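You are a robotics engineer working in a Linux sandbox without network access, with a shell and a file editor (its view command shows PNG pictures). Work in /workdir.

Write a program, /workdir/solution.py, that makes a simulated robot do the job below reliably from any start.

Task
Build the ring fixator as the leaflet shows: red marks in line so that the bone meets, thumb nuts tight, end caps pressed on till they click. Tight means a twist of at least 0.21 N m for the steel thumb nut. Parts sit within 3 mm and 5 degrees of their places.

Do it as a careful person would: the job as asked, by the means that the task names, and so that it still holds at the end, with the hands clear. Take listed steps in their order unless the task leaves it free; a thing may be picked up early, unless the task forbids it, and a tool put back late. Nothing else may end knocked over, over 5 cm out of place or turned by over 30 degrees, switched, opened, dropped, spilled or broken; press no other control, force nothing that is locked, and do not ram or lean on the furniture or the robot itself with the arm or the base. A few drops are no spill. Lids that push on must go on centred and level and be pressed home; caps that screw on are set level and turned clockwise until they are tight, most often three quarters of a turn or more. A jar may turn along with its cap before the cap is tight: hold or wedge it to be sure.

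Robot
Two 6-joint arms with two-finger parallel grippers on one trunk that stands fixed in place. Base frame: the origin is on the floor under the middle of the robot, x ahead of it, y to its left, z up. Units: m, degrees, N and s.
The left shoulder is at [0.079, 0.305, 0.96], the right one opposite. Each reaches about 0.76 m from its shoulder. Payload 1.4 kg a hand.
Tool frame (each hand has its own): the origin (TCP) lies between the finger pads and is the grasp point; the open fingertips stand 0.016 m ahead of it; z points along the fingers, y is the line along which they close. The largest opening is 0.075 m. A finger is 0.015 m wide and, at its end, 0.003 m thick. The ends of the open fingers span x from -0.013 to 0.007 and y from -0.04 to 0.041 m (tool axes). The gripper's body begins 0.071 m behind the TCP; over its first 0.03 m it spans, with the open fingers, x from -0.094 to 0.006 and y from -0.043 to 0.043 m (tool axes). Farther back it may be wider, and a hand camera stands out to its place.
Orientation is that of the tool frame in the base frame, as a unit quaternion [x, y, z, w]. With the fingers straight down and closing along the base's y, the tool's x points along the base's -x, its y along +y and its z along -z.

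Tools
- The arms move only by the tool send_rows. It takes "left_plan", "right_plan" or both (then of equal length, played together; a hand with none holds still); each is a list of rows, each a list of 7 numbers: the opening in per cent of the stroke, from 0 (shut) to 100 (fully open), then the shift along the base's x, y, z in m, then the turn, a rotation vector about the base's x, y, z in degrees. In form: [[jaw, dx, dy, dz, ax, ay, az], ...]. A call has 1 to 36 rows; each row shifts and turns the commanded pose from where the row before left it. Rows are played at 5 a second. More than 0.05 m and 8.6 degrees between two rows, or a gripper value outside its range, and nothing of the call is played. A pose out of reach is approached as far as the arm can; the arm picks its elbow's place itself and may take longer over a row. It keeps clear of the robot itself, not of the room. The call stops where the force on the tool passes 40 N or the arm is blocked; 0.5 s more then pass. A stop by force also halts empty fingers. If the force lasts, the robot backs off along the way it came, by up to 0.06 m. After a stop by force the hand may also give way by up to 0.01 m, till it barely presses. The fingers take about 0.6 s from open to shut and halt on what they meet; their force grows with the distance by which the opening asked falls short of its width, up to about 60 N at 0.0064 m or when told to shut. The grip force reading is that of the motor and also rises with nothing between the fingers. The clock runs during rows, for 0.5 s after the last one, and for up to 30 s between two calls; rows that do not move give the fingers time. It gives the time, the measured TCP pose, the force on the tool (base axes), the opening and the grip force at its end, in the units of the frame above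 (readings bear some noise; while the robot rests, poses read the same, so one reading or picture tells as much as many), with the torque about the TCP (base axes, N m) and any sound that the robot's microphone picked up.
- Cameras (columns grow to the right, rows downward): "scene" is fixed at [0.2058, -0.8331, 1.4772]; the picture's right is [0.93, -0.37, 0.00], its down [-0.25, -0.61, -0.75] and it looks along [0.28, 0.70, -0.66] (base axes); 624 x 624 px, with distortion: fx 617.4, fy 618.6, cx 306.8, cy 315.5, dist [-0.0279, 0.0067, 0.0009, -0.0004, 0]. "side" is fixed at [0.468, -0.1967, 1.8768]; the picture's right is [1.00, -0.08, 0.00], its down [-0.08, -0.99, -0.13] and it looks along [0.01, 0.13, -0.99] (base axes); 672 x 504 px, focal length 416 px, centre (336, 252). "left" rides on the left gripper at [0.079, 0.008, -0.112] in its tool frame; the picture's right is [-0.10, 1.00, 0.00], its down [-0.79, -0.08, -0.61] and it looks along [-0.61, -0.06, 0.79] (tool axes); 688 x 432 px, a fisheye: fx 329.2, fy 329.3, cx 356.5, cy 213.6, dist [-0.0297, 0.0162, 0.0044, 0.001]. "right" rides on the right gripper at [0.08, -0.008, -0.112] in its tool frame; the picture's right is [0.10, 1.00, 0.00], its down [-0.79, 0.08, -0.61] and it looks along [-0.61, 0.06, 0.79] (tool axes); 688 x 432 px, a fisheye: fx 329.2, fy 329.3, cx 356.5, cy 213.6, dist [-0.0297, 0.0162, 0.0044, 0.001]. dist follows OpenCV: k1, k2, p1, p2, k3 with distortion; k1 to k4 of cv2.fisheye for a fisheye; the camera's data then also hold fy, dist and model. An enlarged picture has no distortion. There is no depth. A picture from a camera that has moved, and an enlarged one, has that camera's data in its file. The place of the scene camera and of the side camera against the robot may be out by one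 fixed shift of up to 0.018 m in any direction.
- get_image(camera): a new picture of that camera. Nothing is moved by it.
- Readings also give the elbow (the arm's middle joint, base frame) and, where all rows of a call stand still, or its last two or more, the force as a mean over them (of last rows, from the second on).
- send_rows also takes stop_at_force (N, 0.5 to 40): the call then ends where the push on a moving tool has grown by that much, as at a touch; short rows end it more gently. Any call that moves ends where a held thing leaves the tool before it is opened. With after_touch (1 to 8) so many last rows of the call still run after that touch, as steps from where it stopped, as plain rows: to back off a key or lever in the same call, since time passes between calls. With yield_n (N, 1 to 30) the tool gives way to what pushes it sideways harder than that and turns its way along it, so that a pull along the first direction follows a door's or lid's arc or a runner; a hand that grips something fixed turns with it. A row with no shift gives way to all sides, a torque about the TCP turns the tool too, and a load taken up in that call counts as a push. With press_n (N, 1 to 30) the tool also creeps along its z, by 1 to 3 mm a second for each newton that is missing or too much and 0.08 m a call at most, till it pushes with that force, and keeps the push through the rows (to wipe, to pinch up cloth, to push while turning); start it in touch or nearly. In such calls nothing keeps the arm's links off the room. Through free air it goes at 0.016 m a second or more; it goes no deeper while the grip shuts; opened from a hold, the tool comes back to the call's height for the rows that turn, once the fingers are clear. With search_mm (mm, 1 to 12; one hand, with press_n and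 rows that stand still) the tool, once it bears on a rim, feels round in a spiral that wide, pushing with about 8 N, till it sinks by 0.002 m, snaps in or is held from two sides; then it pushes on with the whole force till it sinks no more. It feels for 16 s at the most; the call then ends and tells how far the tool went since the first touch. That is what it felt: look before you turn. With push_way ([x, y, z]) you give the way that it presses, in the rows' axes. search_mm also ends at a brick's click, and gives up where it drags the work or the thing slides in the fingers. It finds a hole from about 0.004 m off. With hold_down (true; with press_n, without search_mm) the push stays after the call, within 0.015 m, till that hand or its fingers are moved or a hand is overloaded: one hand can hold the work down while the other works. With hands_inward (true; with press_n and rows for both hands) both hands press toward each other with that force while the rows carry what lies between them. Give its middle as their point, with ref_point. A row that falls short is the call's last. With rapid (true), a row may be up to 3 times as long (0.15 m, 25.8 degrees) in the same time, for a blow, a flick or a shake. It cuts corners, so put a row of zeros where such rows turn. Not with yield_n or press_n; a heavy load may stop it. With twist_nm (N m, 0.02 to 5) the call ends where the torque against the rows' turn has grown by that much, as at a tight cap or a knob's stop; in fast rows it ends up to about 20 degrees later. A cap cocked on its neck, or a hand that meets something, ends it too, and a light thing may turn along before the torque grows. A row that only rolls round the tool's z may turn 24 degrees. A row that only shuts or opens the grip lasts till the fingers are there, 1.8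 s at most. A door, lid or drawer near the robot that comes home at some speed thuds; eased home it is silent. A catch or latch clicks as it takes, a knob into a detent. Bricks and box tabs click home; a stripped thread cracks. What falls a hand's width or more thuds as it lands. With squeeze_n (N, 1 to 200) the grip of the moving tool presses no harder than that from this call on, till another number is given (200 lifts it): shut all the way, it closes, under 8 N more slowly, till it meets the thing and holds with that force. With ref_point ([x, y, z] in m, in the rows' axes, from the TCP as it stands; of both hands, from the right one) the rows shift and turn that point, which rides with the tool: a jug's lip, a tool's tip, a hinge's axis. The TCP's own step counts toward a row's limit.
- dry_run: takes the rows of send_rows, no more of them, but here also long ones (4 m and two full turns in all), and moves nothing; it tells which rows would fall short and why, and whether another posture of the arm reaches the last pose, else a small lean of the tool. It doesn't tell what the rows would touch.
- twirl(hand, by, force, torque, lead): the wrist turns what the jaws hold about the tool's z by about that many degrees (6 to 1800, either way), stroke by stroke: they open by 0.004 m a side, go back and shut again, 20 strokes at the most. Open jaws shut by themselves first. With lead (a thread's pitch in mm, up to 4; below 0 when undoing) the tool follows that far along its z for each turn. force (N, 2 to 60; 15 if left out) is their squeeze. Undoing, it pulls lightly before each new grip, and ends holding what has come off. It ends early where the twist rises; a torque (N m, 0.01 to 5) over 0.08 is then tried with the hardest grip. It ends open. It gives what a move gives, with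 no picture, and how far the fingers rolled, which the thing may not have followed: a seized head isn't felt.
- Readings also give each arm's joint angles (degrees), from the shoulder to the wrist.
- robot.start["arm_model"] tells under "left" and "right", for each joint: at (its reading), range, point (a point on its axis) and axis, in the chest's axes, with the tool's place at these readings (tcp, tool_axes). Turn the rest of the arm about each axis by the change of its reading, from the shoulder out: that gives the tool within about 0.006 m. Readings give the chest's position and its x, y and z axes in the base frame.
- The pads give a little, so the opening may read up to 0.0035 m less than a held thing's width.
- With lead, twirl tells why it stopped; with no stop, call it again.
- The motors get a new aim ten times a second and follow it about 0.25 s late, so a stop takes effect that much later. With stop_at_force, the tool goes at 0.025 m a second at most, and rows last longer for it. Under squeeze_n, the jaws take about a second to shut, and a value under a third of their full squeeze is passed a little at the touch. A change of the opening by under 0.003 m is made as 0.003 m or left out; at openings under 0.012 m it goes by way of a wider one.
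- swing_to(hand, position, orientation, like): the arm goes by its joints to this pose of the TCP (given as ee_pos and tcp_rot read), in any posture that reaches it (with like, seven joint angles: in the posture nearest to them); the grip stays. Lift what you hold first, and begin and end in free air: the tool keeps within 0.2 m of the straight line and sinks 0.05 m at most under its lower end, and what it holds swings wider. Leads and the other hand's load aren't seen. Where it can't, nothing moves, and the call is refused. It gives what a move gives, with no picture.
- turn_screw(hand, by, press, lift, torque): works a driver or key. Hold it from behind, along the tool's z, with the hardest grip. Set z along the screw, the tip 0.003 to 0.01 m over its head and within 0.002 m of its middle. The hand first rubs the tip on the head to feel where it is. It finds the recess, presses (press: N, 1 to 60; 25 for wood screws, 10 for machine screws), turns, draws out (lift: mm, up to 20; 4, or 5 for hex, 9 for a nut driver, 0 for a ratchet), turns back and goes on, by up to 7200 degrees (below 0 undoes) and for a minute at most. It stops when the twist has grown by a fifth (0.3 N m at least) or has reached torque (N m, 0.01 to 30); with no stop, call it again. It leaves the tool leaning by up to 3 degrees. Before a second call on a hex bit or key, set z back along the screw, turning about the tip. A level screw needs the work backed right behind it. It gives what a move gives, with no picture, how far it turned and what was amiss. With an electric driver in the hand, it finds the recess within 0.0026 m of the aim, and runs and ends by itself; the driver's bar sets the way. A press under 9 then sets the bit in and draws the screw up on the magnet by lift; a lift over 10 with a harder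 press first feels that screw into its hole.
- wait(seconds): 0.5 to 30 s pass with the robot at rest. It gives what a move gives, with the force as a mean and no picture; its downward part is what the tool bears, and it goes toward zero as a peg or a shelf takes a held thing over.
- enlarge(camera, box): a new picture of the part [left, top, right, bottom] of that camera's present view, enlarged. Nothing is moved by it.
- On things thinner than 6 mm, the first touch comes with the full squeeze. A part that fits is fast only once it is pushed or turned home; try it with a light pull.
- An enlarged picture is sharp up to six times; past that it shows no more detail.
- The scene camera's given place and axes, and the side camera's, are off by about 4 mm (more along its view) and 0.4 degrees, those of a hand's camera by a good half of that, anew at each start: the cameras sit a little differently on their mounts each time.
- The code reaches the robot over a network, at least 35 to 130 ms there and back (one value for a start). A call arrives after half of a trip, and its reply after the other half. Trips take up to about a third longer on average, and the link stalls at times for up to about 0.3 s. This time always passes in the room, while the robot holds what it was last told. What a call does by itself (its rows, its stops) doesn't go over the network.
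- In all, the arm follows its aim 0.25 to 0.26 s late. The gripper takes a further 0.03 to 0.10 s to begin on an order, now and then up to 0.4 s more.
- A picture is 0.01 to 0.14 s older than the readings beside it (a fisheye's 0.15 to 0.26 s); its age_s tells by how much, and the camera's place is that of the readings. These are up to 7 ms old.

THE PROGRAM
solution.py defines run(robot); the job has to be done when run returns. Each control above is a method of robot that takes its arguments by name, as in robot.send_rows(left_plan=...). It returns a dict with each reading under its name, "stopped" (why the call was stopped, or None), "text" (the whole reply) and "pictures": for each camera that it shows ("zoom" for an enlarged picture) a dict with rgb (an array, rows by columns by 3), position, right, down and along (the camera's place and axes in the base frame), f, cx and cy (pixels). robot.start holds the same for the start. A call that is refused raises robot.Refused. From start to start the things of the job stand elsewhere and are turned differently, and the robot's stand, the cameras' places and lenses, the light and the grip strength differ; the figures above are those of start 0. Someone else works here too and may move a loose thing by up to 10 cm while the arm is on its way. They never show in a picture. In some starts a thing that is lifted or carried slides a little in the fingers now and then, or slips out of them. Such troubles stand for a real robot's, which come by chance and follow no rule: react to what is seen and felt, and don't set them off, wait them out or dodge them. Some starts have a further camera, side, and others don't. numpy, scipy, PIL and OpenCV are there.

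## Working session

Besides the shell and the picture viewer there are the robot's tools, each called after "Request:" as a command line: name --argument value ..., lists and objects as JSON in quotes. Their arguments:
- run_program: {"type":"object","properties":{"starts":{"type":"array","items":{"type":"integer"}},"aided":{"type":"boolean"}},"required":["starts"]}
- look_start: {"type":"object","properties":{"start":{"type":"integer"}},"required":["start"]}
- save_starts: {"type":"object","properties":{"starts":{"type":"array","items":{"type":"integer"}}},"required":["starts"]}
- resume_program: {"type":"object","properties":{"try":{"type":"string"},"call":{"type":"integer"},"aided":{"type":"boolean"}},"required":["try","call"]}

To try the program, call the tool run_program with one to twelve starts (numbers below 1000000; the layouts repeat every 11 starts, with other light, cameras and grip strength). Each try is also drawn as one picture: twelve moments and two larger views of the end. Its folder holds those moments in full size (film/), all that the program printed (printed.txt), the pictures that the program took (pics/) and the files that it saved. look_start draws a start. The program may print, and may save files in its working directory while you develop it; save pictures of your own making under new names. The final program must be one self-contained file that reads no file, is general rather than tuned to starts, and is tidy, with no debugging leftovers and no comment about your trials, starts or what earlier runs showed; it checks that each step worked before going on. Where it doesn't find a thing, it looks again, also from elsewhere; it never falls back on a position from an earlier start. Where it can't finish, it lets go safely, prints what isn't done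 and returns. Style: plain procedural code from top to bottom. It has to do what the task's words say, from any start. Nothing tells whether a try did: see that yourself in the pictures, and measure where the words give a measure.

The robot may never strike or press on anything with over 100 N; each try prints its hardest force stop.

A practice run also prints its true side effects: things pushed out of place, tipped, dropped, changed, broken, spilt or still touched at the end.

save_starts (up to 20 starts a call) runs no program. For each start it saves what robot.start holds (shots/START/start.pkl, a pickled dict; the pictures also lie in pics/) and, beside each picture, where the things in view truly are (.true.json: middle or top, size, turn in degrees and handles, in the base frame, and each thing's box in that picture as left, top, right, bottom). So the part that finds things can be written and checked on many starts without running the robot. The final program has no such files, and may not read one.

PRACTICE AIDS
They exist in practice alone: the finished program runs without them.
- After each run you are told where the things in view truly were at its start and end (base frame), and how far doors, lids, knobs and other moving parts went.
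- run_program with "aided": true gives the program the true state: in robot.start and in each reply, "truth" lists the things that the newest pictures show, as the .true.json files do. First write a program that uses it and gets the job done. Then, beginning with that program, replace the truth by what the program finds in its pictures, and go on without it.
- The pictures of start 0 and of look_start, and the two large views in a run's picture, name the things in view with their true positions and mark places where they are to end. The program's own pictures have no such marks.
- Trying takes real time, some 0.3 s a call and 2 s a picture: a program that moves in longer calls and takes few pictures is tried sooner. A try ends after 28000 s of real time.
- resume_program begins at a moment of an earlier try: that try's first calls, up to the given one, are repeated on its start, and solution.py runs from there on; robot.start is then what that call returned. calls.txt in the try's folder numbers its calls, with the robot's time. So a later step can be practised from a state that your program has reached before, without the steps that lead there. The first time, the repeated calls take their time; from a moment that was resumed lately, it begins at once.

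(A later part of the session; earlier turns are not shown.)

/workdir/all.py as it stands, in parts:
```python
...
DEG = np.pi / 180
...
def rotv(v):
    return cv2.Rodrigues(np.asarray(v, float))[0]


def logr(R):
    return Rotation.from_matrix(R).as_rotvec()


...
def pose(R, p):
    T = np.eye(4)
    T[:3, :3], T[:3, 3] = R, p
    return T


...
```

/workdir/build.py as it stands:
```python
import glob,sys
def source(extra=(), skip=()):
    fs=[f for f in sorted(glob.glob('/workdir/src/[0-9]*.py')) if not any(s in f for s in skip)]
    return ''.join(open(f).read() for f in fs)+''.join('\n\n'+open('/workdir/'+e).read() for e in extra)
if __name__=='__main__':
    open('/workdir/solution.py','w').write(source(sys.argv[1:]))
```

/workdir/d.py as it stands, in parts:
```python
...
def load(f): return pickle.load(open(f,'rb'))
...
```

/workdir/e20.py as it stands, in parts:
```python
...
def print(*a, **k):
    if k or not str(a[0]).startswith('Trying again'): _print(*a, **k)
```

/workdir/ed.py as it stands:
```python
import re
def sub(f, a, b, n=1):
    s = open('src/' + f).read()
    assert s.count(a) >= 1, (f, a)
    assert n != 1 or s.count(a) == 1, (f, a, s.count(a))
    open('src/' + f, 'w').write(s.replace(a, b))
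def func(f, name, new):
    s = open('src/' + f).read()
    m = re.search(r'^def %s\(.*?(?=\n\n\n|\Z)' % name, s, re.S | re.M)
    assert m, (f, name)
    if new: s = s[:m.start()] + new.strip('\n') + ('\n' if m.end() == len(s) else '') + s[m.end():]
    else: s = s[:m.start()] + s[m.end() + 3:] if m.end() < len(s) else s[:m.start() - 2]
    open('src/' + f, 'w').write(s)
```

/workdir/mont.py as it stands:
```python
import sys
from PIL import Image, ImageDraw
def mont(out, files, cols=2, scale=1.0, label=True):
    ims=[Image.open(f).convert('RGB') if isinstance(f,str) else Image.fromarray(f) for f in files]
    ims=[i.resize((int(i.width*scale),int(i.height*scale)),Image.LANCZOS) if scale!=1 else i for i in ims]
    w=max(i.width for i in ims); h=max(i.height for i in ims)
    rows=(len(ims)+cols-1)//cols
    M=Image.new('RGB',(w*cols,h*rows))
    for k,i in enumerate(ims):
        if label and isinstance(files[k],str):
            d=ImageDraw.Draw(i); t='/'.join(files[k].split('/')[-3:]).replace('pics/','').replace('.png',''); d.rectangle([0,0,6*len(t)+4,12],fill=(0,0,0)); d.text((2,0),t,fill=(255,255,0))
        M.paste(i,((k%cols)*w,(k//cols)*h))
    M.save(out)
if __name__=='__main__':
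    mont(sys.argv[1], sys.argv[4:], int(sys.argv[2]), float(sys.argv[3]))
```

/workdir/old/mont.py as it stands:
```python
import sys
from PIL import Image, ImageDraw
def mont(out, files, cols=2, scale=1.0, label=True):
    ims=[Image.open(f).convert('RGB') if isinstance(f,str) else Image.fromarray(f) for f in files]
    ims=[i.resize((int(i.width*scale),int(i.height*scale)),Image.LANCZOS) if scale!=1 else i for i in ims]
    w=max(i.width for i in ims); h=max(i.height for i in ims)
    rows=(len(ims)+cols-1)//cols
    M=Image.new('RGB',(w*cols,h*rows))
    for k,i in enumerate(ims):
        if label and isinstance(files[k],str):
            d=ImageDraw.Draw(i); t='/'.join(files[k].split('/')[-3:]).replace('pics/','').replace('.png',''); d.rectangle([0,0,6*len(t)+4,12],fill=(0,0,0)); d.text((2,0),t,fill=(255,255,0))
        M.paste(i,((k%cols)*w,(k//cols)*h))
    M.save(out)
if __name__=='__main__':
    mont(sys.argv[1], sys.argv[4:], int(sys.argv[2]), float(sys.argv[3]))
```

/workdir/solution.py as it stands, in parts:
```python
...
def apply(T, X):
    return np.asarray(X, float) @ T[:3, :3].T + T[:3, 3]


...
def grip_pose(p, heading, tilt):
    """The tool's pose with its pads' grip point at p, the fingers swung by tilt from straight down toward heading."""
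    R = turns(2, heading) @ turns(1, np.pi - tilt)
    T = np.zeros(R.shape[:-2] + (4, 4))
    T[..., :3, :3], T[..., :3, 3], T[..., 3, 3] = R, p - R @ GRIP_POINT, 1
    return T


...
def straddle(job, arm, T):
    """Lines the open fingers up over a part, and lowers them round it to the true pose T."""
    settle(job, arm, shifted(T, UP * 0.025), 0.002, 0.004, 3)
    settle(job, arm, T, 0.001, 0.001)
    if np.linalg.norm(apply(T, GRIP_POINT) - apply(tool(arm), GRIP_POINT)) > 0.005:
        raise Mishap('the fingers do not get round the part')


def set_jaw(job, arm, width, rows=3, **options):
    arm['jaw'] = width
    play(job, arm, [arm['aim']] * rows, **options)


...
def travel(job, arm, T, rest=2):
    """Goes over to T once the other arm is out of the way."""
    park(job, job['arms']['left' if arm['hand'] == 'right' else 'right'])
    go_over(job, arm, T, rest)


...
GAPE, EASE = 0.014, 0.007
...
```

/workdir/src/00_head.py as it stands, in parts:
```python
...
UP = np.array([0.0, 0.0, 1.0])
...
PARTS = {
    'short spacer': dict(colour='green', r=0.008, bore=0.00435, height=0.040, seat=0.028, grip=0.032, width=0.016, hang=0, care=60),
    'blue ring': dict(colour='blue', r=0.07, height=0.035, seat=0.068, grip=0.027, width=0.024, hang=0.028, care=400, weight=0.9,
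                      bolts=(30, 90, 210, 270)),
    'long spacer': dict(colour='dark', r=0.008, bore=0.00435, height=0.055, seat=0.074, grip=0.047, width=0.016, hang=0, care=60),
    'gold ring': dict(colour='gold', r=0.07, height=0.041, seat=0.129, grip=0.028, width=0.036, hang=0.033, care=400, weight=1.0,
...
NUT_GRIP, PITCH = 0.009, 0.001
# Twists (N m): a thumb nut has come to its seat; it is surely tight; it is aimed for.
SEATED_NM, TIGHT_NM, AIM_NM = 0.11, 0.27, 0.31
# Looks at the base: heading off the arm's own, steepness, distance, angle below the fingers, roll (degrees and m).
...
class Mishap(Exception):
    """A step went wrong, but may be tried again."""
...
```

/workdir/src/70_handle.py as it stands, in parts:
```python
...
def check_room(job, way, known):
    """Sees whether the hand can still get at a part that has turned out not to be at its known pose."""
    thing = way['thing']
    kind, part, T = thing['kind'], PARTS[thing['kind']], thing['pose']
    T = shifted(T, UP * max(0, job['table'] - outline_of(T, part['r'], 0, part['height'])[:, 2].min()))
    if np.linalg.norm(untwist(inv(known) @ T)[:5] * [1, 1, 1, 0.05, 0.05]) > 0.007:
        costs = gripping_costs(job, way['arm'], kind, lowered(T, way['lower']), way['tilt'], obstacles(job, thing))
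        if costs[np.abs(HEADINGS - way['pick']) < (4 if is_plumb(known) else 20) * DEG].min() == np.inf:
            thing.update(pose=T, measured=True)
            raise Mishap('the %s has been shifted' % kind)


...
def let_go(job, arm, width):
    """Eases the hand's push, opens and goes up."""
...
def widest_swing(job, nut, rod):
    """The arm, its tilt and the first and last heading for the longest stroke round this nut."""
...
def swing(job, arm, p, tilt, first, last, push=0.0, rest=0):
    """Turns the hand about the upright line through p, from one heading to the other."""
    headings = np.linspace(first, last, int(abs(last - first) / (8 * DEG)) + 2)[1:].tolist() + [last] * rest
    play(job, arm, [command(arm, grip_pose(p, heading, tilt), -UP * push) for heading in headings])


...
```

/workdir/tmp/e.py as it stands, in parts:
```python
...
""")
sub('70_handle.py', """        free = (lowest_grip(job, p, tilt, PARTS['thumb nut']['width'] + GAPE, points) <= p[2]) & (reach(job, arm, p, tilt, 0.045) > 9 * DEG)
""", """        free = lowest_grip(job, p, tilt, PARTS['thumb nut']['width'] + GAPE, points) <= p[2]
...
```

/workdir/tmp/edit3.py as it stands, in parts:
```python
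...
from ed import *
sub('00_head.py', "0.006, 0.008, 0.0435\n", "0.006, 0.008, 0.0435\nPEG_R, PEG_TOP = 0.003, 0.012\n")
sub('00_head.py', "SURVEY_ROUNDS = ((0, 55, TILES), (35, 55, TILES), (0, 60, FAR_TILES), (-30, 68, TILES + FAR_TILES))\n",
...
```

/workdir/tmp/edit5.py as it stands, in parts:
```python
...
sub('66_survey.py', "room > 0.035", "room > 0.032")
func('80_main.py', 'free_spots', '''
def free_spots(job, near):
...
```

```bash
cd /workdir && sed -n 160,215p runs/030_start70/trace.txt | cut -c1-260; python3 - <<'E'
from d import *
log=load('runs/030_start70/log.pkl')
for n,nm,k,r in log:
    if 424<=n<=435 or 510<=n<=515:
        print(n,nm,len(k.get('right_plan',[])),[np.round(x,4).tolist() for x in k.get('right_plan',[])[:1]],r.get('right_joint angles'),r.get('right_torque'),r.get('right_force'),r.get('right_opening'))
print(log[432][3]['text'])
E
```

```text
[390 616s] checkpoint thumb_nut0
[390 616s] pick thumb nut right [ 0.4827 -0.4152  0.743 ] tilt/pick/place/drop/cost [ 40. -84.  30.   0.  -1.]
[392 622s]  locate 0.98 [ 1.9 -0.8 -0.4] colour 1.00
[396 629s]  locate 0.95 [ 0.8  2.  -0.3] colour 1.00
[399 633s]  picked F [-0.1 -0.3  0.4] Tq [-0.01  0.    0.05] op 26.6
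[401 639s]  hold 0.95 [ 1.1 -1.1  1.3] mm [-0.4  0.1  0.1] deg op 26.6
[404 645s]  unsettled [1.3 0.5 2.5] [ 0.02 -0.18 -0.6  -0.05  0.04 -0.  ]
[405 645s]  frame 0.7 [-0.6  1.   0.5]
[407 647s]  frame 0.7 [-0.6  1.4  0.3]
[407 647s]  lined up [-0.8 -0.2  5.5] mm [-0.3 -0.1  0.1] deg
[408 649s]  hole True rubs 0 [-2.2 -0.8 -7. ]
[409 651s]  slid [ -2.   0. -23.] of 23.0 F [1.5 0.6 2.3] Tq [0.02 0.12 0.  ] op 26.6
[414 656s]  frame 0.69 [-0.7 -0.1  0.1]
[415 656s]  height 0.85 6.0 colour 1.00
[415 656s]  swing right [40. 46.  8.]
[422 670s]  unsettled [-0.5  0.  -3. ] [ 0.09 -0.07 -0.15 -0.07  0.09  0.12]
[426 676s]   twists [0.06]
[430 682s]   twists [0.03]
[433 686s] RIGHT HAND OUT OF REACH, APPROACHED AS FAR AS THE ARM CAN: row 1 (row 1: the arm can't take that pose from this posture; short by 0.0 m and 3.0 degrees)
[433 686s] !! Mishap in play: the right arm was stopped (out of reach)
[433 686s] >> recover
[433 686s] >> empty_hands
[435 688s]  frame 0.73 [-0.7 -0.4  0.1]
[436 688s]  height 0.87 5.6 colour 1.00
[436 688s]  swing right [40. 46.  8.]
[443 701s]   twists [0.04, 0.04]
[447 707s]   twists [0.07]
[451 712s]   twists [0.03]
[455 719s]   twists [0.09]
[459 724s]   twists [0.09]
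[463 730s]   twists [0.06]
[467 736s]   twists [0.02]
[471 742s]   twists [0.03]
[475 748s]   twists [0.05]
[479 754s]   twists [0.02]
[483 760s]   twists [0.07]
[487 766s]   twists [0.01]
[491 772s]   twists [0.01]
[495 778s]   twists [0.03]
[499 784s]   twists [0.05]
[503 789s]   twists [0.06]
[507 795s]   twists [0.03]
[511 801s]   twists [0.03]
[514 805s] RIGHT HAND OUT OF REACH, APPROACHED AS FAR AS THE ARM CAN: row 1 (row 1: the arm can't take that pose from this posture; short by 0.0 m and 3.0 degrees)
[514 805s] !! Mishap in play: the right arm was stopped (out of reach)
[514 805s] >> recover
[514 805s] >> empty_hands
[516 808s]  frame 0.7 [-1.8  0.1 -0.1]
[517 808s]  height 0.87 4.0 colour 1.00
[517 808s]  swing right [40. 46.  8.]
[523 820s]  unsettled [0.4 0.5 3.1] [ 0.22 -0.02 -0.08  0.    0.25  0.25]
[527 826s]   twists [0.03, 0.07]
[531 832s]   twists [0.03]
[535 838s]   twists [0.06]
[539 843s]   twists [0.07]
[543 849s]   twists [0.0]
424 send_rows 5 [[0.0, -0.0065, -0.0024, -0.0142, -0.87, 2.35, -7.62]] [33.1, 52.6, 0.0, 50.0, 36.0, 105.4, 20.0] [-0.07, 0.03, 0.06] [-2.4, -0.8, 0.6] 0.0263
425 send_rows 3 [[56.0, 0.0, 0.0, 0.0, 0.0, 0.0, 0.0]] [33.1, 53.5, 0.0, 49.1, 37.8, 105.4, 20.2] [0.03, -0.02, 0.02] [-0.3, -1.0, -0.5] 0.0425
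426 send_rows 6 [[56.0, 0.0055, 0.0017, 0.012, 0.72, -2.22, 7.45]] [27.6, 50.6, 0.0, 52.8, 32.8, 78.0, -13.4] [0.02, 0.0, -0.04] [-0.6, -0.2, 0.3] 0.0425
427 send_rows 1 [[0.0, 0.0, 0.0, 0.0, 0.0, 0.0, 0.0]] [27.6, 51.1, 0.0, 52.1, 33.5, 77.9, -13.8] [-0.05, -0.01, -0.02] [0.6, 0.5, 1.0] 0.0266
428 send_rows 5 [[0.0, -0.0055, -0.0035, -0.0118, -0.78, 2.2, -7.76]] [33.1, 52.7, 0.0, 49.0, 36.4, 105.9, 19.7] [-0.14, -0.05, 0.03] [-2.5, -1.0, 0.9] 0.0266
429 send_rows 3 [[56.0, 0.0, 0.0, 0.0, 0.0, 0.0, 0.0]] [33.1, 53.8, 0.0, 48.6, 38.2, 105.5, 20.1] [-0.01, -0.02, 0.03] [-0.8, -1.1, 0.6] 0.0418
430 send_rows 6 [[56.0, 0.0049, 0.0027, 0.012, 0.72, -2.22, 7.56]] [27.7, 50.6, 0.0, 52.8, 33.0, 78.1, -13.5] [-0.01, -0.03, -0.02] [-3.2, -0.9, -0.6] 0.0418
431 send_rows 1 [[0.0, 0.0, 0.0, 0.0, 0.0, 0.0, 0.0]] [27.7, 50.7, 0.0, 52.7, 32.9, 78.4, -13.6] [-0.02, -0.07, -0.02] [-0.2, -0.5, 1.2] 0.0266
432 send_rows 5 [[0.0, -0.0055, -0.0035, -0.0118, -0.77, 2.21, -7.77]] [33.3, 52.4, 0.0, 49.4, 36.0, 106.0, 19.5] [-0.18, 0.05, 0.04] [3.0, 2.3, 3.1] 0.0266
433 send_rows 3 [[56.0, 0.0, 0.0, 0.0, 0.0, 0.0, 0.0]] [33.2, 52.3, 0.0, 49.5, 35.8, 106.1, 19.3] [0.03, 0.01, 0.03] [0.3, 0.0, 0.8] 0.0418
434 send_rows 8 [[56.0, 0.0, -0.0, 0.0142, 0.0, -0.0, -0.0]] [30.1, 32.8, 0.0, 70.9, 36.6, 90.0, 0.9] [-0.01, 0.03, -0.05] [1.1, 1.1, 0.1] 0.0418
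435 enlarge 0 [] None None None None
510 send_rows 3 [[56.0, 0.0, 0.0, 0.0, 0.0, 0.0, 0.0]] [33.1, 52.9, 0.0, 49.0, 37.4, 105.5, 19.7] [0.01, -0.06, 0.0] [-0.1, 0.3, 0.4] 0.0421
511 send_rows 6 [[56.0, 0.005, 0.0028, 0.0119, 0.72, -2.21, 7.56]] [27.5, 51.1, 0.0, 51.8, 33.6, 77.6, -13.8] [-0.02, -0.03, -0.04] [-1.1, -0.1, 0.7] 0.0421
512 send_rows 1 [[0.0, 0.0, 0.0, 0.0, 0.0, 0.0, 0.0]] [27.5, 51.2, 0.0, 51.8, 33.5, 77.8, -13.8] [-0.08, -0.15, 0.0] [-1.4, -1.0, -0.4] 0.0259
513 send_rows 5 [[0.0, -0.0056, -0.0035, -0.0119, -0.77, 2.21, -7.76]] [33.1, 52.8, 0.0, 48.7, 36.3, 105.6, 19.2] [-0.18, 0.04, 0.03] [2.3, 1.5, 2.5] 0.0259
514 send_rows 3 [[56.0, 0.0, 0.0, 0.0, 0.0, 0.0, 0.0]] [33.0, 52.7, 0.0, 48.7, 36.2, 105.7, 19.0] [-0.03, 0.02, 0.01] [0.3, -0.7, -0.1] 0.0421
515 send_rows 8 [[56.0, 0.0, 0.0, 0.014, 0.0, -0.0, 0.0]] [30.2, 32.4, 0.0, 71.6, 36.1, 89.8, 0.8] [-0.01, 0.02, -0.01] [2.9, 2.6, 1.2] 0.0421
clock: 686.4
left_ee_pos: [0.159, 0.5622, 0.9994]
left_tcp_rot: [-0.567, 0.818, 0.045, 0.085]
left_force: [-0.5, 0.7, -0.7]
left_mean force: [0.15, 0.0, -0.31]
left_torque: [-0.03, 0.02, 0.0]
left_opening: 0.0227
left_grip_force: 0.1
left_joint angles: [-70.0, 1.3, 0.0, 98.0, 69.7, 88.6, -0.5]
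left_elbow: [0.0689, 0.325, 1.2241]
right_ee_pos: [0.5885, 0.0076, 0.926]
right_tcp_rot: [-0.061, 0.923, 0.041, 0.379]
right_force: [0.3, 0.0, 0.8]
right_mean force: [0.78, 0.58, 0.16]
right_torque: [0.03, 0.01, 0.03]
right_opening: 0.0418
right_grip_force: 0.1
right_joint angles: [33.2, 52.3, 0.0, 49.5, 35.8, 106.1, 19.3]
right_elbow: [0.252, -0.175, 1.121]
right hand out of reach, approached as far as the arm can: row 1 (row 1: the arm can't take that pose from this posture; short by 0.0 m and 3.0 degrees)
right joints allow a turn about the tool's z of: [100.0, -140.0]
chest position: [0.0, 0.0001, 0.9602]
chest axes: [[1.0, 0.0, 0.0], [0.0, 1.0, 0.0], [0.0, 0.0, 1.0]]
```

```bash
cd /workdir && cat > t58.py <<'E'
from d import *
import sys
run,hand=sys.argv[1],sys.argv[2]
log=load('runs/%s/log.pkl'%run); st=load('runs/%s/start.pkl'%run)
rd=lambda r: pose(Rotation.from_quat(r[hand+'_tcp_rot']).as_matrix(),r[hand+'_ee_pos'])
T=rd(st)
for n,nm,k,r in log:
    if nm=='send_rows' and hand+'_plan' in k:
        for row in k[hand+'_plan']:
            T=pose(rotv(np.array(row[4:])*DEG)@T[:3,:3],T[:3,3]+row[1:4])
        R=rd(r)
        if int(sys.argv[3])<=n<=int(sys.argv[4]): print(n,len(k[hand+'_plan']),round(k[hand+'_plan'][0][0]),((R[:3,3]-T[:3,3])*1000).round(1),(logr(R[:3,:3]@T[:3,:3].T)/DEG).round(1),[x for x in r if 'reach' in x], r['clock'])
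E
python3 t58.py 030_start70 right 400 450; echo; python3 t58.py 030_start70 right 508 535
```

```text
400 24 0 [-2.2 -1.  -3.3] [-0.6  0.7 -0.1] [] 638.8
402 6 0 [-0.2 -0.2 -2.7] [-0.5  0.4  0. ] [] 640.8
403 8 0 [-1.  -0.6 -6.2] [-0.4  0.6  0.1] [] 643.0
404 8 0 [-2.  -1.  -7.9] [-0.5  1.   0.2] [] 645.1
406 7 0 [-1.1 -1.1 -6. ] [-0.3  0.8  0.3] [] 647.4
408 6 0 [2.4 2.  1.1] [ 0.5 -0.7  0.3] [] 649.4
409 4 0 [ 0.8  0.2 -2.4] [-0.1  0.3  0.1] [] 650.8
410 1 0 [-2.4 -0.9 -7.2] [-0.5  1.1  0.3] [] 651.5
411 4 47 [-2.1 -1.2 -7. ] [-0.6  1.1  0.2] [] 653.1
412 3 47 [0.8 0.5 4.4] [ 0.2 -0.5  0.2] [] 654.3
413 6 47 [ 0.1 -0.1 -3.7] [-0.2  0.4  0.2] [] 656.1
416 6 56 [-0.3  0.7  2.5] [ 0.2 -0.4 -0. ] [] 658.7
417 6 56 [ 0.   0.3 -0.5] [-0.  0. -0.] [] 660.5
418 6 56 [0.1 0.  1.3] [-0.1 -0.2  0.3] [] 662.3
419 8 56 [ 0.5  0.3 -3.5] [-0.2  0.4  0.4] [] 664.4
420 7 56 [ 0.1 -0.2 -4.5] [-0.2  0.3  0.2] [] 666.4
421 7 56 [-0.6 -0.8 -4.9] [-0.3  0.4  0.2] [] 668.4
422 7 56 [ 0.1 -0.7 -1.6] [-0.2  0.3  0.2] [] 670.4
423 1 0 [-0.8  0.1 -2.8] [-0.1  0.3  0.4] [] 671.4
424 5 0 [ 4.7  2.3 10.2] [ 1.1 -2.   0.3] [] 672.9
425 3 56 [1.  0.1 2. ] [ 0.2 -0.4  0.1] [] 674.3
426 6 56 [1.1 1.  5.9] [ 0.5 -0.8 -0.2] [] 676.1
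427 1 0 [1.3 0.8 4. ] [ 0.3 -0.6  0.2] [] 677.6
428 5 0 [ 6.6  2.8 14.4] [ 0.8 -2.6  0.3] [] 679.1
429 3 56 [1.1 0.9 2.4] [-0.1 -0.4  0.3] [] 680.5
430 6 56 [0.1 1.6 5. ] [ 0.3 -0.7 -0.1] [] 682.3
431 1 0 [1.2 0.7 4.5] [ 0.2 -0.9 -0.2] [] 683.3
432 5 0 [ 6.4  3.8 16.2] [ 0.7 -3.   0.5] [] 685.0
433 3 56 [ 6.8  3.3 16.7] [ 0.6 -3.2  0.4] ['right hand out of reach, approached as far as the arm can'] 686.4
434 8 56 [ 0.1  0.3 -3.3] [ 1.5 -2.3  0.1] [] 688.5
437 6 56 [-0.1  0.3 -1.2] [ 2.6 -1.8  0.4] [] 691.2
438 6 56 [-0.6  0.4 -2.9] [ 2.2 -1.7  0.5] [] 692.9
439 8 56 [ 0.  -1.5 -4.1] [ 2.1 -1.5  0.5] [] 695.2
440 1 0 [-0.9 -0.4 -3.7] [ 2.3 -1.5  0.7] [] 696.2
441 5 0 [4.  2.5 7.1] [ 1.5 -4.2  0.6] [] 697.8
442 3 56 [3.9 1.3 6.2] [ 1.6 -4.   0.6] [] 699.2
443 6 56 [0.7 1.5 5.8] [ 2.7 -2.7  0. ] [] 700.9
444 1 0 [0.5 1.5 4.3] [ 2.5 -2.5  0.4] [] 701.9
445 5 0 [ 6.2  2.6 14.6] [ 1.6 -5.3  0.7] [] 703.5
446 3 56 [1.5 0.1 6. ] [ 1.1 -3.9  0.4] [] 704.9
447 6 56 [0.1 1.2 3.1] [ 2.6 -2.4  0.4] [] 706.6
448 1 0 [0.7 0.5 3.4] [ 2.2 -2.5  0. ] [] 707.6
449 5 0 [ 6.1  1.9 13.8] [ 1.3 -5.5  1. ] [] 709.2
450 3 56 [3.2 0.8 9.5] [ 1.3 -4.5  0.3] [] 710.6

508 1 0 [1.1 0.6 4. ] [ 2.7 -2.6  0.3] [] 795.9
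509 5 0 [ 6.5  3.1 15. ] [ 1.7 -5.4  0.7] [] 797.5
510 3 56 [ 2.8  1.3 10.6] [ 1.2 -4.5  0.6] [] 798.9
511 6 56 [1.3 1.3 5.5] [ 3.  -2.5  0.4] [] 800.7
512 1 0 [1.9 1.3 4.9] [ 2.9 -2.5  0.4] [] 802.2
513 5 0 [ 6.9  3.6 16.5] [ 1.6 -5.8  0.8] [] 803.8
514 3 56 [ 7.5  3.1 16.9] [ 1.4 -6.   0.8] ['right hand out of reach, approached as far as the arm can'] 805.2
515 8 56 [-0.9  1.3 -3.3] [ 3.3 -4.6  0.8] [] 807.5
518 6 56 [-0.4  0.3 -0.6] [ 4.8 -3.5  1. ] [] 810.2
519 6 56 [ 0.   0.3 -3.6] [ 4.5 -3.2  1. ] [] 812.0
520 8 56 [-0.2 -0.7 -2.7] [ 4.5 -3.4  1.1] [] 814.1
521 7 56 [-0.1 -0.6 -1.5] [ 4.7 -3.6  1.1] [] 816.1
522 7 56 [ 0.4 -0.6  0.3] [ 4.7 -3.7  1.1] [] 818.1
523 7 56 [-0.1 -1.  -3.3] [ 4.6 -3.4  1.1] [] 820.1
524 1 0 [-1.3  0.8 -2.7] [ 4.7 -3.3  1.2] [] 821.0
525 5 0 [3.7 2.2 5.5] [ 2.7 -7.   1.1] [] 822.6
526 3 56 [1.7 1.2 4.3] [ 2.1 -6.5  0.8] [] 824.0
527 6 56 [0.  0.7 2.6] [ 5.2 -4.   0.8] [] 825.8
528 1 0 [1.  0.2 2.3] [ 4.9 -4.1  1.1] [] 827.3
529 5 0 [ 5.7  3.2 13.1] [ 2.5 -8.   1.1] [] 828.8
530 3 56 [3.1 1.2 7. ] [ 2.  -7.4  1. ] [] 830.2
531 6 56 [0.5 1.  4. ] [ 4.9 -4.1  1. ] [] 832.0
532 1 0 [1.3 0.4 4.2] [ 4.8 -4.2  0.8] [] 833.0
533 5 0 [ 5.9  3.  14.8] [ 2.6 -8.2  0.9] [] 834.6
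534 3 56 [ 4.6  1.9 11.9] [ 2.3 -7.7  0.9] [] 835.9
535 6 56 [0.9 1.  4.4] [ 5.3 -4.2  0.9] [] 837.7
```

```bash
cd /workdir && python3 - <<'E'
from ed import *
func('70_handle.py','tighten','''
def stroke(job, arm, p, tilt, first, last, bears):
    """Turns the gripped nut, in small steps once it bears, until the twist is high enough; gives the heading reached and the twists felt."""
    heading, twists = first, [0, 0]
    while heading > last + DEG and np.median(twists[-3:]) < AIM_NM:
        bears = bears or twists[-1] > SEATED_NM
        step = 4 * DEG if bears else (first - last) / np.ceil((first - last) / (45 * DEG))
        swing(job, arm, p, tilt, heading, max(heading - step, last), 1.5, 3 * bears)
        heading = max(heading - step, last)
        twists.append(arm['torque'][2])
    return heading, twists


def tighten(job, nut, rod):
    """Screws the nut down stroke by stroke, with the hardest grip once it bears, until it is tight."""
    part = PARTS['thumb nut']
    arm, tilt, first, last = widest_swing(job, nut, rod)
    arm['jaw'] = part['width'] + GAPE
    p, lowest = apply(nut['pose'], UP * NUT_GRIP), job['table'] + part['seat'] + NUT_GRIP
    travel(job, arm, grip_pose(p + UP * 0.035, first, tilt))
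    straddle(job, arm, grip_pose(p, first, tilt))
    peaks, bears = [0], False
    for _ in range(int(9 * 2 * np.pi / (first - last)) + 6):
        set_jaw(job, arm, 0, 1, squeeze_n=200 if bears else 50)
        if abs(arm['opening'] + 0.0015 - part['width']) > 0.004:
            raise Mishap('the fingers did not close on the thumb nut')
        heading, twists = stroke(job, arm, p, tilt, first, last, bears)
        peaks.append(max(np.median(twists[i:i + 3]) for i in range(len(twists) - 2)))
        if peaks[-1] >= AIM_NM or min(peaks[-3:]) >= TIGHT_NM:
            nut['fast'] = True
            let_go(job, arm, part['width'] + GAPE)
            return
        bears = max(peaks[-1], twists[-1]) > SEATED_NM
        arm['jaw'] = part['width'] + GAPE
        swing(job, arm, p, tilt, heading, heading, rest=2)
        p[2] = max(p[2] - PITCH * (first - last) / (2 * np.pi), lowest)
        swing(job, arm, p, tilt, heading, first, rest=1)
    raise Mishap('the thumb nut does not get tight')
''')
sub('00_head.py','''# Twists (N m): a thumb nut has come to its seat; it is surely tight; it is aimed for.
SEATED_NM, TIGHT_NM, AIM_NM = 0.11, 0.27, 0.31''','''# Twists (N m) as they read, joint friction included: a thumb nut has come to its seat; it is tight if it bears that much
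# stroke after stroke; it is aimed for.
SEATED_NM, TIGHT_NM, AIM_NM = 0.11, 0.25, 0.33''')
sub('80_main.py','''    thing = way['thing']
    for _ in range(5):''','''    thing = way['thing']
    for _ in range(8):''')
E
python3 lint.py | grep -v "unused local"; python3 build.py dbg.py; python3 -c "import ast;ast.parse(open('solution.py').read())"; awk '{ if (length>m) m=length } END {print m}' src/*.py
```

```text
unused globals ['Image', 'os', 'sys', 'time']
longest line 339 lines 1945
147
```

Request:
run_program --starts '[78,79,80,81,82,83,84,85,86,87,88]'

```text
start 78: the program ran to its end; ended at 43 s after 34 calls; force stops 0; side effects: none; picture: runs/032_start78/film.png
truly, at the start (base frame, m): fixator base middle [0.433, 0.2, 0.826], turned -90.0 degrees; blue fixator ring middle [0.449, 0.4, 0.788], turned -35.0 degrees; gold fixator ring middle [0.555, -0.011, 0.786], turned -161.0 degrees; long spacer middle [0.472, 0.578, 0.775], turned -94.0 degrees; short spacer middle [0.476, 0.632, 0.768], turned -94.0 degrees; steel collar middle [0.281, -0.145, 0.752], turned -89.0 degrees; long spacer middle [0.527, 0.574, 0.775], turned -94.0 degrees; short spacer middle [0.531, 0.628, 0.768], turned -94.0 degrees; steel collar middle [0.336, -0.144, 0.752], turned -89.0 degrees; long spacer middle [0.582, 0.57, 0.775], turned -94.0 degrees; short spacer middle [0.586, 0.624, 0.768], turned -94.0 degrees; steel collar middle [0.391, -0.143, 0.752], turned -89.0 degrees; steel thumb nut middle [0.282, -0.195, 0.755], turned -89.0 degrees; end cap middle [0.283, -0.245, 0.756], turned -89.0 degrees; steel thumb nut middle [0.337, -0.194, 0.755], turned -89.0 degrees; end cap middle [0.337, -0.244, 0.756], turned -89.0 degrees
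truly, at the end (base frame, m): fixator base middle [0.433, 0.2, 0.826], turned -90.0 degrees; blue fixator ring middle [0.449, 0.4, 0.788], turned -35.0 degrees; gold fixator ring middle [0.555, -0.011, 0.786], turned -161.0 degrees; long spacer middle [0.472, 0.578, 0.775], turned -94.0 degrees; short spacer middle [0.476, 0.632, 0.768], turned -94.0 degrees; steel collar middle [0.281, -0.145, 0.752], turned -89.0 degrees; long spacer middle [0.527, 0.574, 0.775], turned -94.0 degrees; short spacer middle [0.531, 0.628, 0.768], turned -94.0 degrees; steel collar middle [0.336, -0.144, 0.752], turned -89.0 degrees; long spacer middle [0.582, 0.57, 0.775], turned -94.0 degrees; short spacer middle [0.586, 0.624, 0.768], turned -94.0 degrees; steel collar middle [0.391, -0.143, 0.752], turned -89.0 degrees; steel thumb nut middle [0.282, -0.195, 0.755], turned -89.0 degrees; end cap middle [0.283, -0.245, 0.756], turned -89.0 degrees; steel thumb nut middle [0.337, -0.194, 0.755], turned -89.0 degrees; end cap middle [0.337, -0.244, 0.756], turned -89.0 degrees
Stopped: the base could not be seen well enough. Not done: short spacer, short spacer, short spacer, blue ring, long spacer, long spacer, long spacer, gold ring, collar, collar, collar, thumb nut, thumb nut, thumb nut, end cap, end cap, end cap.
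calls 34 clock 42.9

start 79: the simulator could not run this start; take another

start 80: the program ran to its end; ended at 1070 s after 568 calls; force stops 0; side effects: none; picture: runs/032_start80/film.png
truly, at the start (base frame, m): fixator base middle [0.533, 0.0, 0.826], turned -90.0 degrees; blue fixator ring middle [0.601, 0.207, 0.788], turned -17.0 degrees; gold fixator ring middle [0.578, -0.231, 0.786], turned -172.0 degrees; long spacer middle [0.418, 0.349, 0.775], turned -75.0 degrees; short spacer middle [0.404, 0.402, 0.768], turned -75.0 degrees; steel collar middle [0.463, -0.381, 0.752], turned -84.0 degrees; long spacer middle [0.471, 0.363, 0.775], turned -75.0 degrees; short spacer middle [0.457, 0.416, 0.768], turned -75.0 degrees; steel collar middle [0.518, -0.375, 0.752], turned -84.0 degrees; long spacer middle [0.524, 0.378, 0.775], turned -75.0 degrees; short spacer middle [0.51, 0.431, 0.768], turned -75.0 degrees; steel collar middle [0.573, -0.37, 0.752], turned -84.0 degrees; steel thumb nut middle [0.468, -0.43, 0.755], turned -84.0 degrees; end cap middle [0.473, -0.48, 0.756], turned -84.0 degrees; steel thumb nut middle [0.523, -0.425, 0.755], turned -84.0 degrees; end cap middle [0.528, -0.475, 0.756], turned -84.0 degrees
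truly, at the end (base frame, m): fixator base middle [0.533, 0.0, 0.826], turned -90.0 degrees; blue fixator ring middle [0.533, 0.0, 0.816], turned -90.0 degrees; gold fixator ring middle [0.538, 0.003, 0.908], turned -93.0 degrees; long spacer middle [0.503, -0.052, 0.841], turned 179.0 degrees; short spacer middle [0.503, 0.051, 0.788], turned 171.0 degrees; steel collar middle [0.463, -0.381, 0.752], turned -84.0 degrees; long spacer middle [0.593, -0.001, 0.841], turned -51.0 degrees; short spacer middle [0.503, -0.052, 0.788], turned -61.0 degrees; steel collar middle [0.518, -0.375, 0.752], turned -84.0 degrees; long spacer middle [0.504, 0.052, 0.841], turned -75.0 degrees; short spacer middle [0.593, 0.0, 0.788], turned -97.0 degrees; steel collar middle [0.573, -0.37, 0.752], turned -84.0 degrees; steel thumb nut middle [0.468, -0.43, 0.755], turned -84.0 degrees; end cap middle [0.473, -0.48, 0.756], turned -84.0 degrees; steel thumb nut middle [0.523, -0.425, 0.755], turned -84.0 degrees; end cap middle [0.528, -0.475, 0.756], turned -84.0 degrees
Stopped: no gold ring is to be found that can be brought to its place. Not done: gold ring, collar, collar, collar, thumb nut, thumb nut, thumb nut, end cap, end cap, end cap.
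calls 568 clock 1070.5

start 81: the program ran to its end; ended at 986 s after 402 calls; force stops 0; side effects: none; picture: runs/032_start81/film.png
truly, at the start (base frame, m): fixator base middle [0.533, 0.0, 0.826], turned -90.0 degrees; blue fixator ring middle [0.657, 0.206, 0.788], turned -5.0 degrees; gold fixator ring middle [0.652, -0.21, 0.786], turned -166.0 degrees; long spacer middle [0.37, 0.297, 0.775], turned -111.0 degrees; short spacer middle [0.389, 0.348, 0.768], turned -111.0 degrees; steel collar middle [0.405, -0.37, 0.752], turned -86.0 degrees; long spacer middle [0.421, 0.277, 0.775], turned -111.0 degrees; short spacer middle [0.441, 0.328, 0.768], turned -111.0 degrees; steel collar middle [0.459, -0.367, 0.752], turned -86.0 degrees; long spacer middle [0.473, 0.257, 0.775], turned -111.0 degrees; short spacer middle [0.492, 0.309, 0.768], turned -111.0 degrees; steel collar middle [0.514, -0.363, 0.752], turned -86.0 degrees; steel thumb nut middle [0.408, -0.42, 0.755], turned -86.0 degrees; end cap middle [0.411, -0.47, 0.756], turned -86.0 degrees; steel thumb nut middle [0.463, -0.416, 0.755], turned -86.0 degrees; end cap middle [0.466, -0.466, 0.756], turned -86.0 degrees
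truly, at the end (base frame, m): fixator base middle [0.533, 0.0, 0.826], turned -90.0 degrees; blue fixator ring middle [0.657, 0.206, 0.788], turned -5.0 degrees; gold fixator ring middle [0.652, -0.21, 0.786], turned -166.0 degrees; long spacer middle [0.369, 0.296, 0.775], turned -111.0 degrees; short spacer middle [0.502, 0.052, 0.788], turned 141.0 degrees; steel collar middle [0.405, -0.37, 0.752], turned -86.0 degrees; long spacer middle [0.421, 0.277, 0.775], turned -111.0 degrees; short spacer middle [0.502, 0.282, 0.755], turned 130.0 degrees; steel collar middle [0.459, -0.367, 0.752], turned -86.0 degrees; long spacer middle [0.472, 0.257, 0.775], turned -111.0 degrees; short spacer middle [0.593, 0.0, 0.788], turned -70.0 degrees; steel collar middle [0.514, -0.363, 0.752], turned -86.0 degrees; steel thumb nut middle [0.408, -0.42, 0.755], turned -86.0 degrees; end cap middle [0.411, -0.47, 0.756], turned -86.0 degrees; steel thumb nut middle [0.463, -0.416, 0.755], turned -86.0 degrees; end cap middle [0.466, -0.466, 0.756], turned -86.0 degrees
Trying again: the part has slipped out of the fingers.
Trying again: the short spacer is not where it was.
Trying again: the short spacer is not where it was.
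Trying again: the short spacer is not where it was.
Trying again: the short spacer is not where it was.
Trying again: the short spacer is not where it was.
Stopped: no short spacer is to be found that can be brought to its place. Not done: short spacer, blue ring, long spacer, long spacer, long spacer, gold ring, collar, collar, collar, thumb nut, thumb nut, thumb nut, end cap, end cap, end cap.
calls 402 clock 986.4

start 82: the simulator could not run this start; take another

start 83: the simulator could not run this start; take another

start 84: the simulator could not run this start; take another

start 85: the simulator could not run this start; take another

start 86: the simulator could not run this start; take another

start 87: the simulator could not run this start; take another

start 88: the simulator could not run this start; take another
```

```bash
cd /workdir; ls runs | tail -12; df -h /workdir | tail -1; free -m; du -sh runs; cat runs/032_start78/trace.txt | cut -c1-250; ls runs/032_start78 runs/032_start78/pics | head -60; cat src/66_survey.py
```

```text
031_start75
032_start78
032_start79
032_start80
032_start81
032_start82
032_start83
032_start84
032_start85
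032_start86
032_start87
032_start88
/dev/vda        252G   14G   68G  17% /
               total        used        free      shared  buff/cache   available
Mem:            3984         360        3633          13         229        3623
Swap:              0           0           0
12G	runs
[33 38s] !! Unfinished in calibrate: the base could not be seen well enough
[33 38s] >> empty_hands
runs/032_start78:
calls.txt
film
film.png
log.pkl
pics
printed.txt
solution.py
start.pkl
trace.txt

runs/032_start78/pics:
000_left.json
000_left.png
000_right.json
000_right.png
000_scene.json
000_scene.png
000_side.json
000_side.png
004_left.json
004_left.png
006_left.json
006_left.png
007_zoom.json
007_zoom.png
009_left.json
009_left.png
010_zoom.json
010_zoom.png
013_left.json
013_left.png
014_zoom.json
014_zoom.png
017_left.json
017_left.png
018_zoom.json
018_zoom.png
020_left.json
020_left.png
021_zoom.json
021_zoom.png
024_left.json
024_left.png
025_zoom.json
025_zoom.png
027_left.json
027_left.png
028_zoom.json
028_zoom.png
031_left.json
031_left.png
032_zoom.json
032_zoom.png
034_left.json
034_left.png
035_zoom.json
035_zoom.png
038_left.json
038_left.png


# ---------------------------------------------------------------- finding the parts

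def outline_of(T, r, z0, z1):
    return apply(T, np.vstack([polar(r, np.arange(8) * np.pi / 4, z) for z in (z0, z1)]))


def free_turn(kind, spread):
    return spread if 'ring' in kind or kind == 'thumb nut' else 1e-4


def colour_share(pic, kind, T):
    """How much of what should be a part's top and side has its colour."""
    part = PARTS[kind]
    if 'ring' in kind:
        X = polar(0.066, np.arange(36) * np.pi / 18, RING_T)
    else:
        toward = np.arctan2(*apply(inv(T), pic['pose'][:3, 3])[1::-1])
        X = polar((part['r'] + part['bore']) / 2, toward + np.linspace(-1.5, 1.5, 12), part['height'] - 0.003 * (kind == 'end cap'))
        if part['colour'] != 'pale':
            X = np.vstack([X, polar(part['r'], toward, np.linspace(0.003, part['height'] - 0.003, 12))])
    uv = project(pic, apply(T, X))
    shown = inside(pic, uv) & (sample(pic['covered'], uv) == 0)
    return (colour_names(sample(pic['soft'], uv))[part['colour']] & shown).sum() / max(shown.sum(), 6)


def in_full_view(pic, edges, T):
    return len(image_edges(pic, inv(pic['pose']) @ T, edges)[0]) / len(edges(apply(inv(T), pic['pose'][:3, 3]))[0])


def best_places(scores, floor, count):
    peaks = np.argwhere((scores == cv2.dilate(scores, np.ones((15, 15)))) & (scores > floor))
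    return sorted(map(tuple, peaks), key=lambda peak: -scores[peak])[:count]


def standing_guesses(job, pic, kind, centre, half):
    """Places at which a small part of this kind may be standing; each place is given as a list of poses."""
    part, cell = PARTS[kind], 0.0008
    top = part['height'] - 0.003 * (kind == 'end cap')
    X, view, seen = face_view(pic, upright(np.r_[centre[:2], job['table'] + TRAY_T + top]), half, cell)
    field = edge_field(view, 0.012) * cv2.erode(np.uint8(seen), np.ones((5, 5)))[..., None]
    radii = (part['r'], part['bore']) if part['bore'] else (part['r'],)
    scores = round_scores(field, colour_names(view)[part['colour']] & seen, cell, radii, (part['bore'] + 0.001, part['r'] - 0.001))
    places = [upright(X[peak] - UP * top) for peak in best_places(scores, 0.15, 8)]
    return [[T, upside_down(kind, T)] if kind == 'end cap' and job['failed'] else [T] for T in places]


def lying_guesses(job, pic, kind, centre, half):
    """Places at which a coloured part of this kind may be lying on its side."""
    part, cell = PARTS[kind], 0.001
    X, view, seen = face_view(pic, upright(np.r_[centre[:2], job['table'] + 0.7 * TRAY_T + part['r']]), half, cell)
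    colour = np.float32(colour_names(view)[part['colour'].replace('dark', 'black')] & seen)
    x, y = np.meshgrid(*[np.arange(-45, 46) * cell] * 2)
    headings, scores = np.arange(24) * np.pi / 24, []
    for a in headings:
        beyond = np.maximum(np.abs(x * np.cos(a) + y * np.sin(a)) - part['height'] / 2, np.abs(y * np.cos(a) - x * np.sin(a)) - part['r'])
        body, rim = np.float32(beyond < -0.0005), np.float32((beyond > 0.003) & (beyond < 0.008))
        scores.append(cv2.filter2D(colour, -1, body / body.sum() - rim / rim.sum()))
    scores, guesses = np.array(scores), []
    for peak in best_places(scores.max(0), 0.45, 6):
        likely = np.arange(24) * np.pi / 12 if kind == 'end cap' else [headings[scores[:, peak[0], peak[1]].argmax()]]
        guesses.append([leaning(X[peak], np.pi / 2, a) @ upright(-UP * part['height'] / 2) for a in likely])
    return guesses


def tipped_ring_guesses(job, pic, kind, centre, half):
    """Places at which a ring of this kind may be lying aslant."""
    X, view, seen = face_view(pic, upright(np.r_[centre[:2], job['table'] + 0.035]), half, 0.003)
    coloured = X[colour_names(view)[PARTS[kind]['colour']] & seen]
    if len(coloured) < 300:
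        return []
    planes = [leaning(np.median(coloured, axis=0), lean * DEG, a * DEG) for lean in (10, 20, 30) for a in range(0, 360, 600 // lean)]
    return [[T @ upright(-UP * RING_T)] for T in ring_guesses(pic, PARTS[kind]['colour'], planes, 0.11, (1,))[:3]]


def variants(kind, T):
    """Poses near T from which to try a part's model: a thumb nut's teeth may be anywhere, and a toppled spacer lies less surely."""
    if kind == 'thumb nut':
        return [T @ upright([0, 0, 0], k * TOOTH / 4) for k in range(4)]
    middle, angles = UP * PARTS[kind]['height'] / 2, (0, -7 * DEG, 7 * DEG) if 'spacer' in kind and not is_plumb(T) else (0,)
    return [T @ pose(rotv([a, b, 0]), middle) @ upright(-middle) for a, b in itertools.product(angles, repeat=2)]


def match(pic, kind, guesses, pixels, spread):
    """Lays a part's model on the picture near the best of the guesses: its pose there, and the share of its edges that are met."""
    edges, standing = part_edges(kind), is_plumb(guesses[0])
    starts = [start for T in guesses for start in variants(kind, T)]
    scales = 1 + np.linspace(-1, 1, 7) * min(0.06, 2 * spread / np.linalg.norm(starts[0][:3, 3] - pic['pose'][:3, 3]))
    T, _ = max((slide(pic, T, edges, int(min(pixels, 110)), scales) for T in starts), key=lambda found: found[1])
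    lean = 0.1 if not standing else 0.03 if 'ring' in kind else 0.01
    halves = (8, 5, 5, 3, 2, 2) if standing else (16, 12, 8, 8, 5, 5, 3, 2, 2)
    T, share = fit([pic], T, edges, [spread] * 3 + [lean, lean, free_turn(kind, 0.05)], halves)
    return upright(T[:3, 3], yaw_of(T)) if is_upright(T) else T, share


def middle_of(kind, T):
    return apply(T, UP * (0 if 'ring' in kind else PARTS[kind]['height'] / 2))


def recognise(pic, kind, guesses):
    """The thing that the picture shows near one of these poses, or None."""
    lying = guesses[0][2, 2] < 0.5
    T, share = match(pic, kind, guesses, 12, 0.004 if lying else 0.002)
    if share < (0.58 if lying else 0.72) or colour_share(pic, kind, T) < 0.6:
        return None
    whole = in_full_view(pic, part_edges(kind), T) > (0.6 if 'ring' in kind else 0.99 if lying else 0.9)
    if 'ring' not in kind:
        ray = middle_of(kind, T) - pic['pose'][:3, 3]
        T = shifted(T, ray * (middle_of(kind, guesses[0]) - middle_of(kind, T))[2] / ray[2])
    return dict(kind=kind, pose=T, share=share - 0.15 * lying, whole=whole, placed=False, rod=None, fast='rest' not in PARTS[kind])


def spot(job, pic, centre, half):
    """The loose parts within half of centre that this picture shows; toppled ones are looked for once something has gone wrong."""
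    things, found = [], []
    if job['failed']:
        cover(pic, [outline_of(job['base'], 0.075, 0, ROD_TOP)])
    for kind, part in PARTS.items():
        if 'ring' in kind:
            top = upright(np.r_[centre[:2], job['table'] + STAND_TOP + RING_T])
            guesses = [[shifted(T, -UP * RING_T)] for T in ring_guesses(pic, part['colour'], [top], half + 0.07, (1,))]
            guesses += tipped_ring_guesses(job, pic, kind, centre, half + 0.07) if job['failed'] else []
        else:
            guesses = standing_guesses(job, pic, kind, centre, half)
            guesses += lying_guesses(job, pic, kind, centre, half) if job['failed'] and part['colour'] != 'pale' else []
        things += [thing for poses in guesses if (thing := recognise(pic, kind, poses))]
    taken = dict(pic, covered=np.zeros_like(pic['covered']))
    for thing in sorted(things, key=lambda thing: -thing['share'] - ('ring' in thing['kind'])):
        if not sample(taken['covered'], project(pic, middle_of(thing['kind'], thing['pose'])[None])).any():
            cover(taken, blocks_of(thing['kind'], thing['pose']))
            found += [thing] * int(thing['whole'])
    return found


def bare_spots(job, pic, centre):
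    """Those of the spots round which this picture shows nothing but the table's top."""
    X, view, seen = face_view(pic, upright(np.r_[centre[:2], job['table']]), 0.2, 0.002)
    steps = np.linalg.norm(cv2.morphologyEx(cv2.GaussianBlur(view, (0, 0), 1), cv2.MORPH_GRADIENT, np.ones((3, 3))), axis=2)
    usual = np.median(view[seen], axis=0) if seen.any() else np.ones(3)
    plain = seen & (steps < 0.045) & (np.linalg.norm(view / np.linalg.norm(view, axis=2)[..., None] - unit(usual), axis=2) < 0.035)
    room = 0.002 * cv2.distanceTransform(np.pad(np.uint8(plain), 1), cv2.DIST_L2, 5)[1:-1, 1:-1]
    places = X[room > 0.032][:, :2]
    return {spot for spot in SPOTS if (np.abs(places - spot).max(1) < 0.002).any()}


def loose(job, kind):
    return [thing for thing in job['things'] if thing['kind'] == kind and not thing['placed']]


def missing(job, kind):
    return (1 if 'ring' in kind else 3) - sum(thing['kind'] == kind for thing in job['things'])


def forget(job, things):
    job['things'] = [thing for thing in job['things'] if not any(thing is other for other in things)]


def clash(a, b):
    """Whether two sightings would have their parts in each other's way."""
    A, B = (apply(t['pose'], np.linspace(0, UP * PARTS[t['kind']]['height'] * ('ring' not in t['kind']), 9)) for t in (a, b))
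    return np.linalg.norm((A[:, None] - B)[..., :2], axis=2).min() < 0.7 * (PARTS[a['kind']]['r'] + PARTS[b['kind']]['r'])


def note_place(job, thing):
    """Notes where a part has been; under an upright ring there is a stand, and in an upright spacer there may be a peg."""
    T = thing['pose']
    job['used'].append(upright(middle_of(thing['kind'], T)))
    for name, word, reach in (('stands', 'ring', 0.04), ('pegs', 'spacer', 0.01)):
        if word in thing['kind'] and is_upright(T):
            job[name] = [other for other in job[name] if apart(other, T) > reach] + [T]


def remember(job, thing):
    """Adds a loose part to those known, unless likelier ones have its place or make up the number."""
    kind, middle = thing['kind'], upright(middle_of(thing['kind'], thing['pose']))
    rivals = [other for other in job['things'] if not other['placed'] and clash(other, thing)]
    if missing(job, kind) == 0 and not any(other['kind'] == kind for other in rivals):
        rivals += sorted(loose(job, kind), key=lambda other: other['share'])[:1] or [thing]
    doubt = 0.1 * sum(apart(T, middle) < 0.035 for T in job['failed'])
    if apart(job['base'], middle) > 0.08 and thing['share'] - doubt > 0.35 and all(other['share'] < thing['share'] for other in rivals):
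        forget(job, rivals)
        job['things'].append(thing)
        note_place(job, thing)


def all_known(job):
    return not any(missing(job, kind) for kind in PARTS)


def look_over(job, place, aside, steep):
    for arm in sorted(job['arms'].values(), key=lambda arm: arm['side'] * (job['base'][1, 3] - place[1])):
        if look_at(job, arm, place, bearing(arm, place) + aside * DEG * arm['side'], steep, 0.34):
            pic = photo(job, arm, outline_of(upright(place), 0.13, -0.02, 0.02), 0)
            job['bare'] |= bare_spots(job, pic, place)
            for thing in spot(job, pic, place, 0.16):
                remember(job, thing)
            return


def survey(job, near):
    """Looks over the table, the nearest places first and then from other sides, until all parts are accounted for."""
    for aside, steep, places in SURVEY_ROUNDS:
        tiles = [np.array([x, job['base'][1, 3] + side * y, job['table'] + 0.02]) for x, y in places for side in (1, -1)]
        while tiles and not all_known(job):
            near = tiles.pop(int(np.argmin([np.hypot(*(tile - near)[:2]) for tile in tiles])))
            look_over(job, near, aside, steep)


def look_again(job, near):
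    """Forgets the loose parts round that place, unless just measured, and looks for them there from all sides and then elsewhere."""
    forget(job, [thing for thing in job['things'] if not (thing.pop('measured', False) or thing['placed']) and apart(thing['pose'], near) < 0.1])
    for i, (aside, steep) in enumerate(CLOSE_LOOKS):
        if i < 2 or not all_known(job):
            look_over(job, np.r_[near[:2, 3], job['table'] + 0.02], aside, steep)
    survey(job, near[:3, 3])
```

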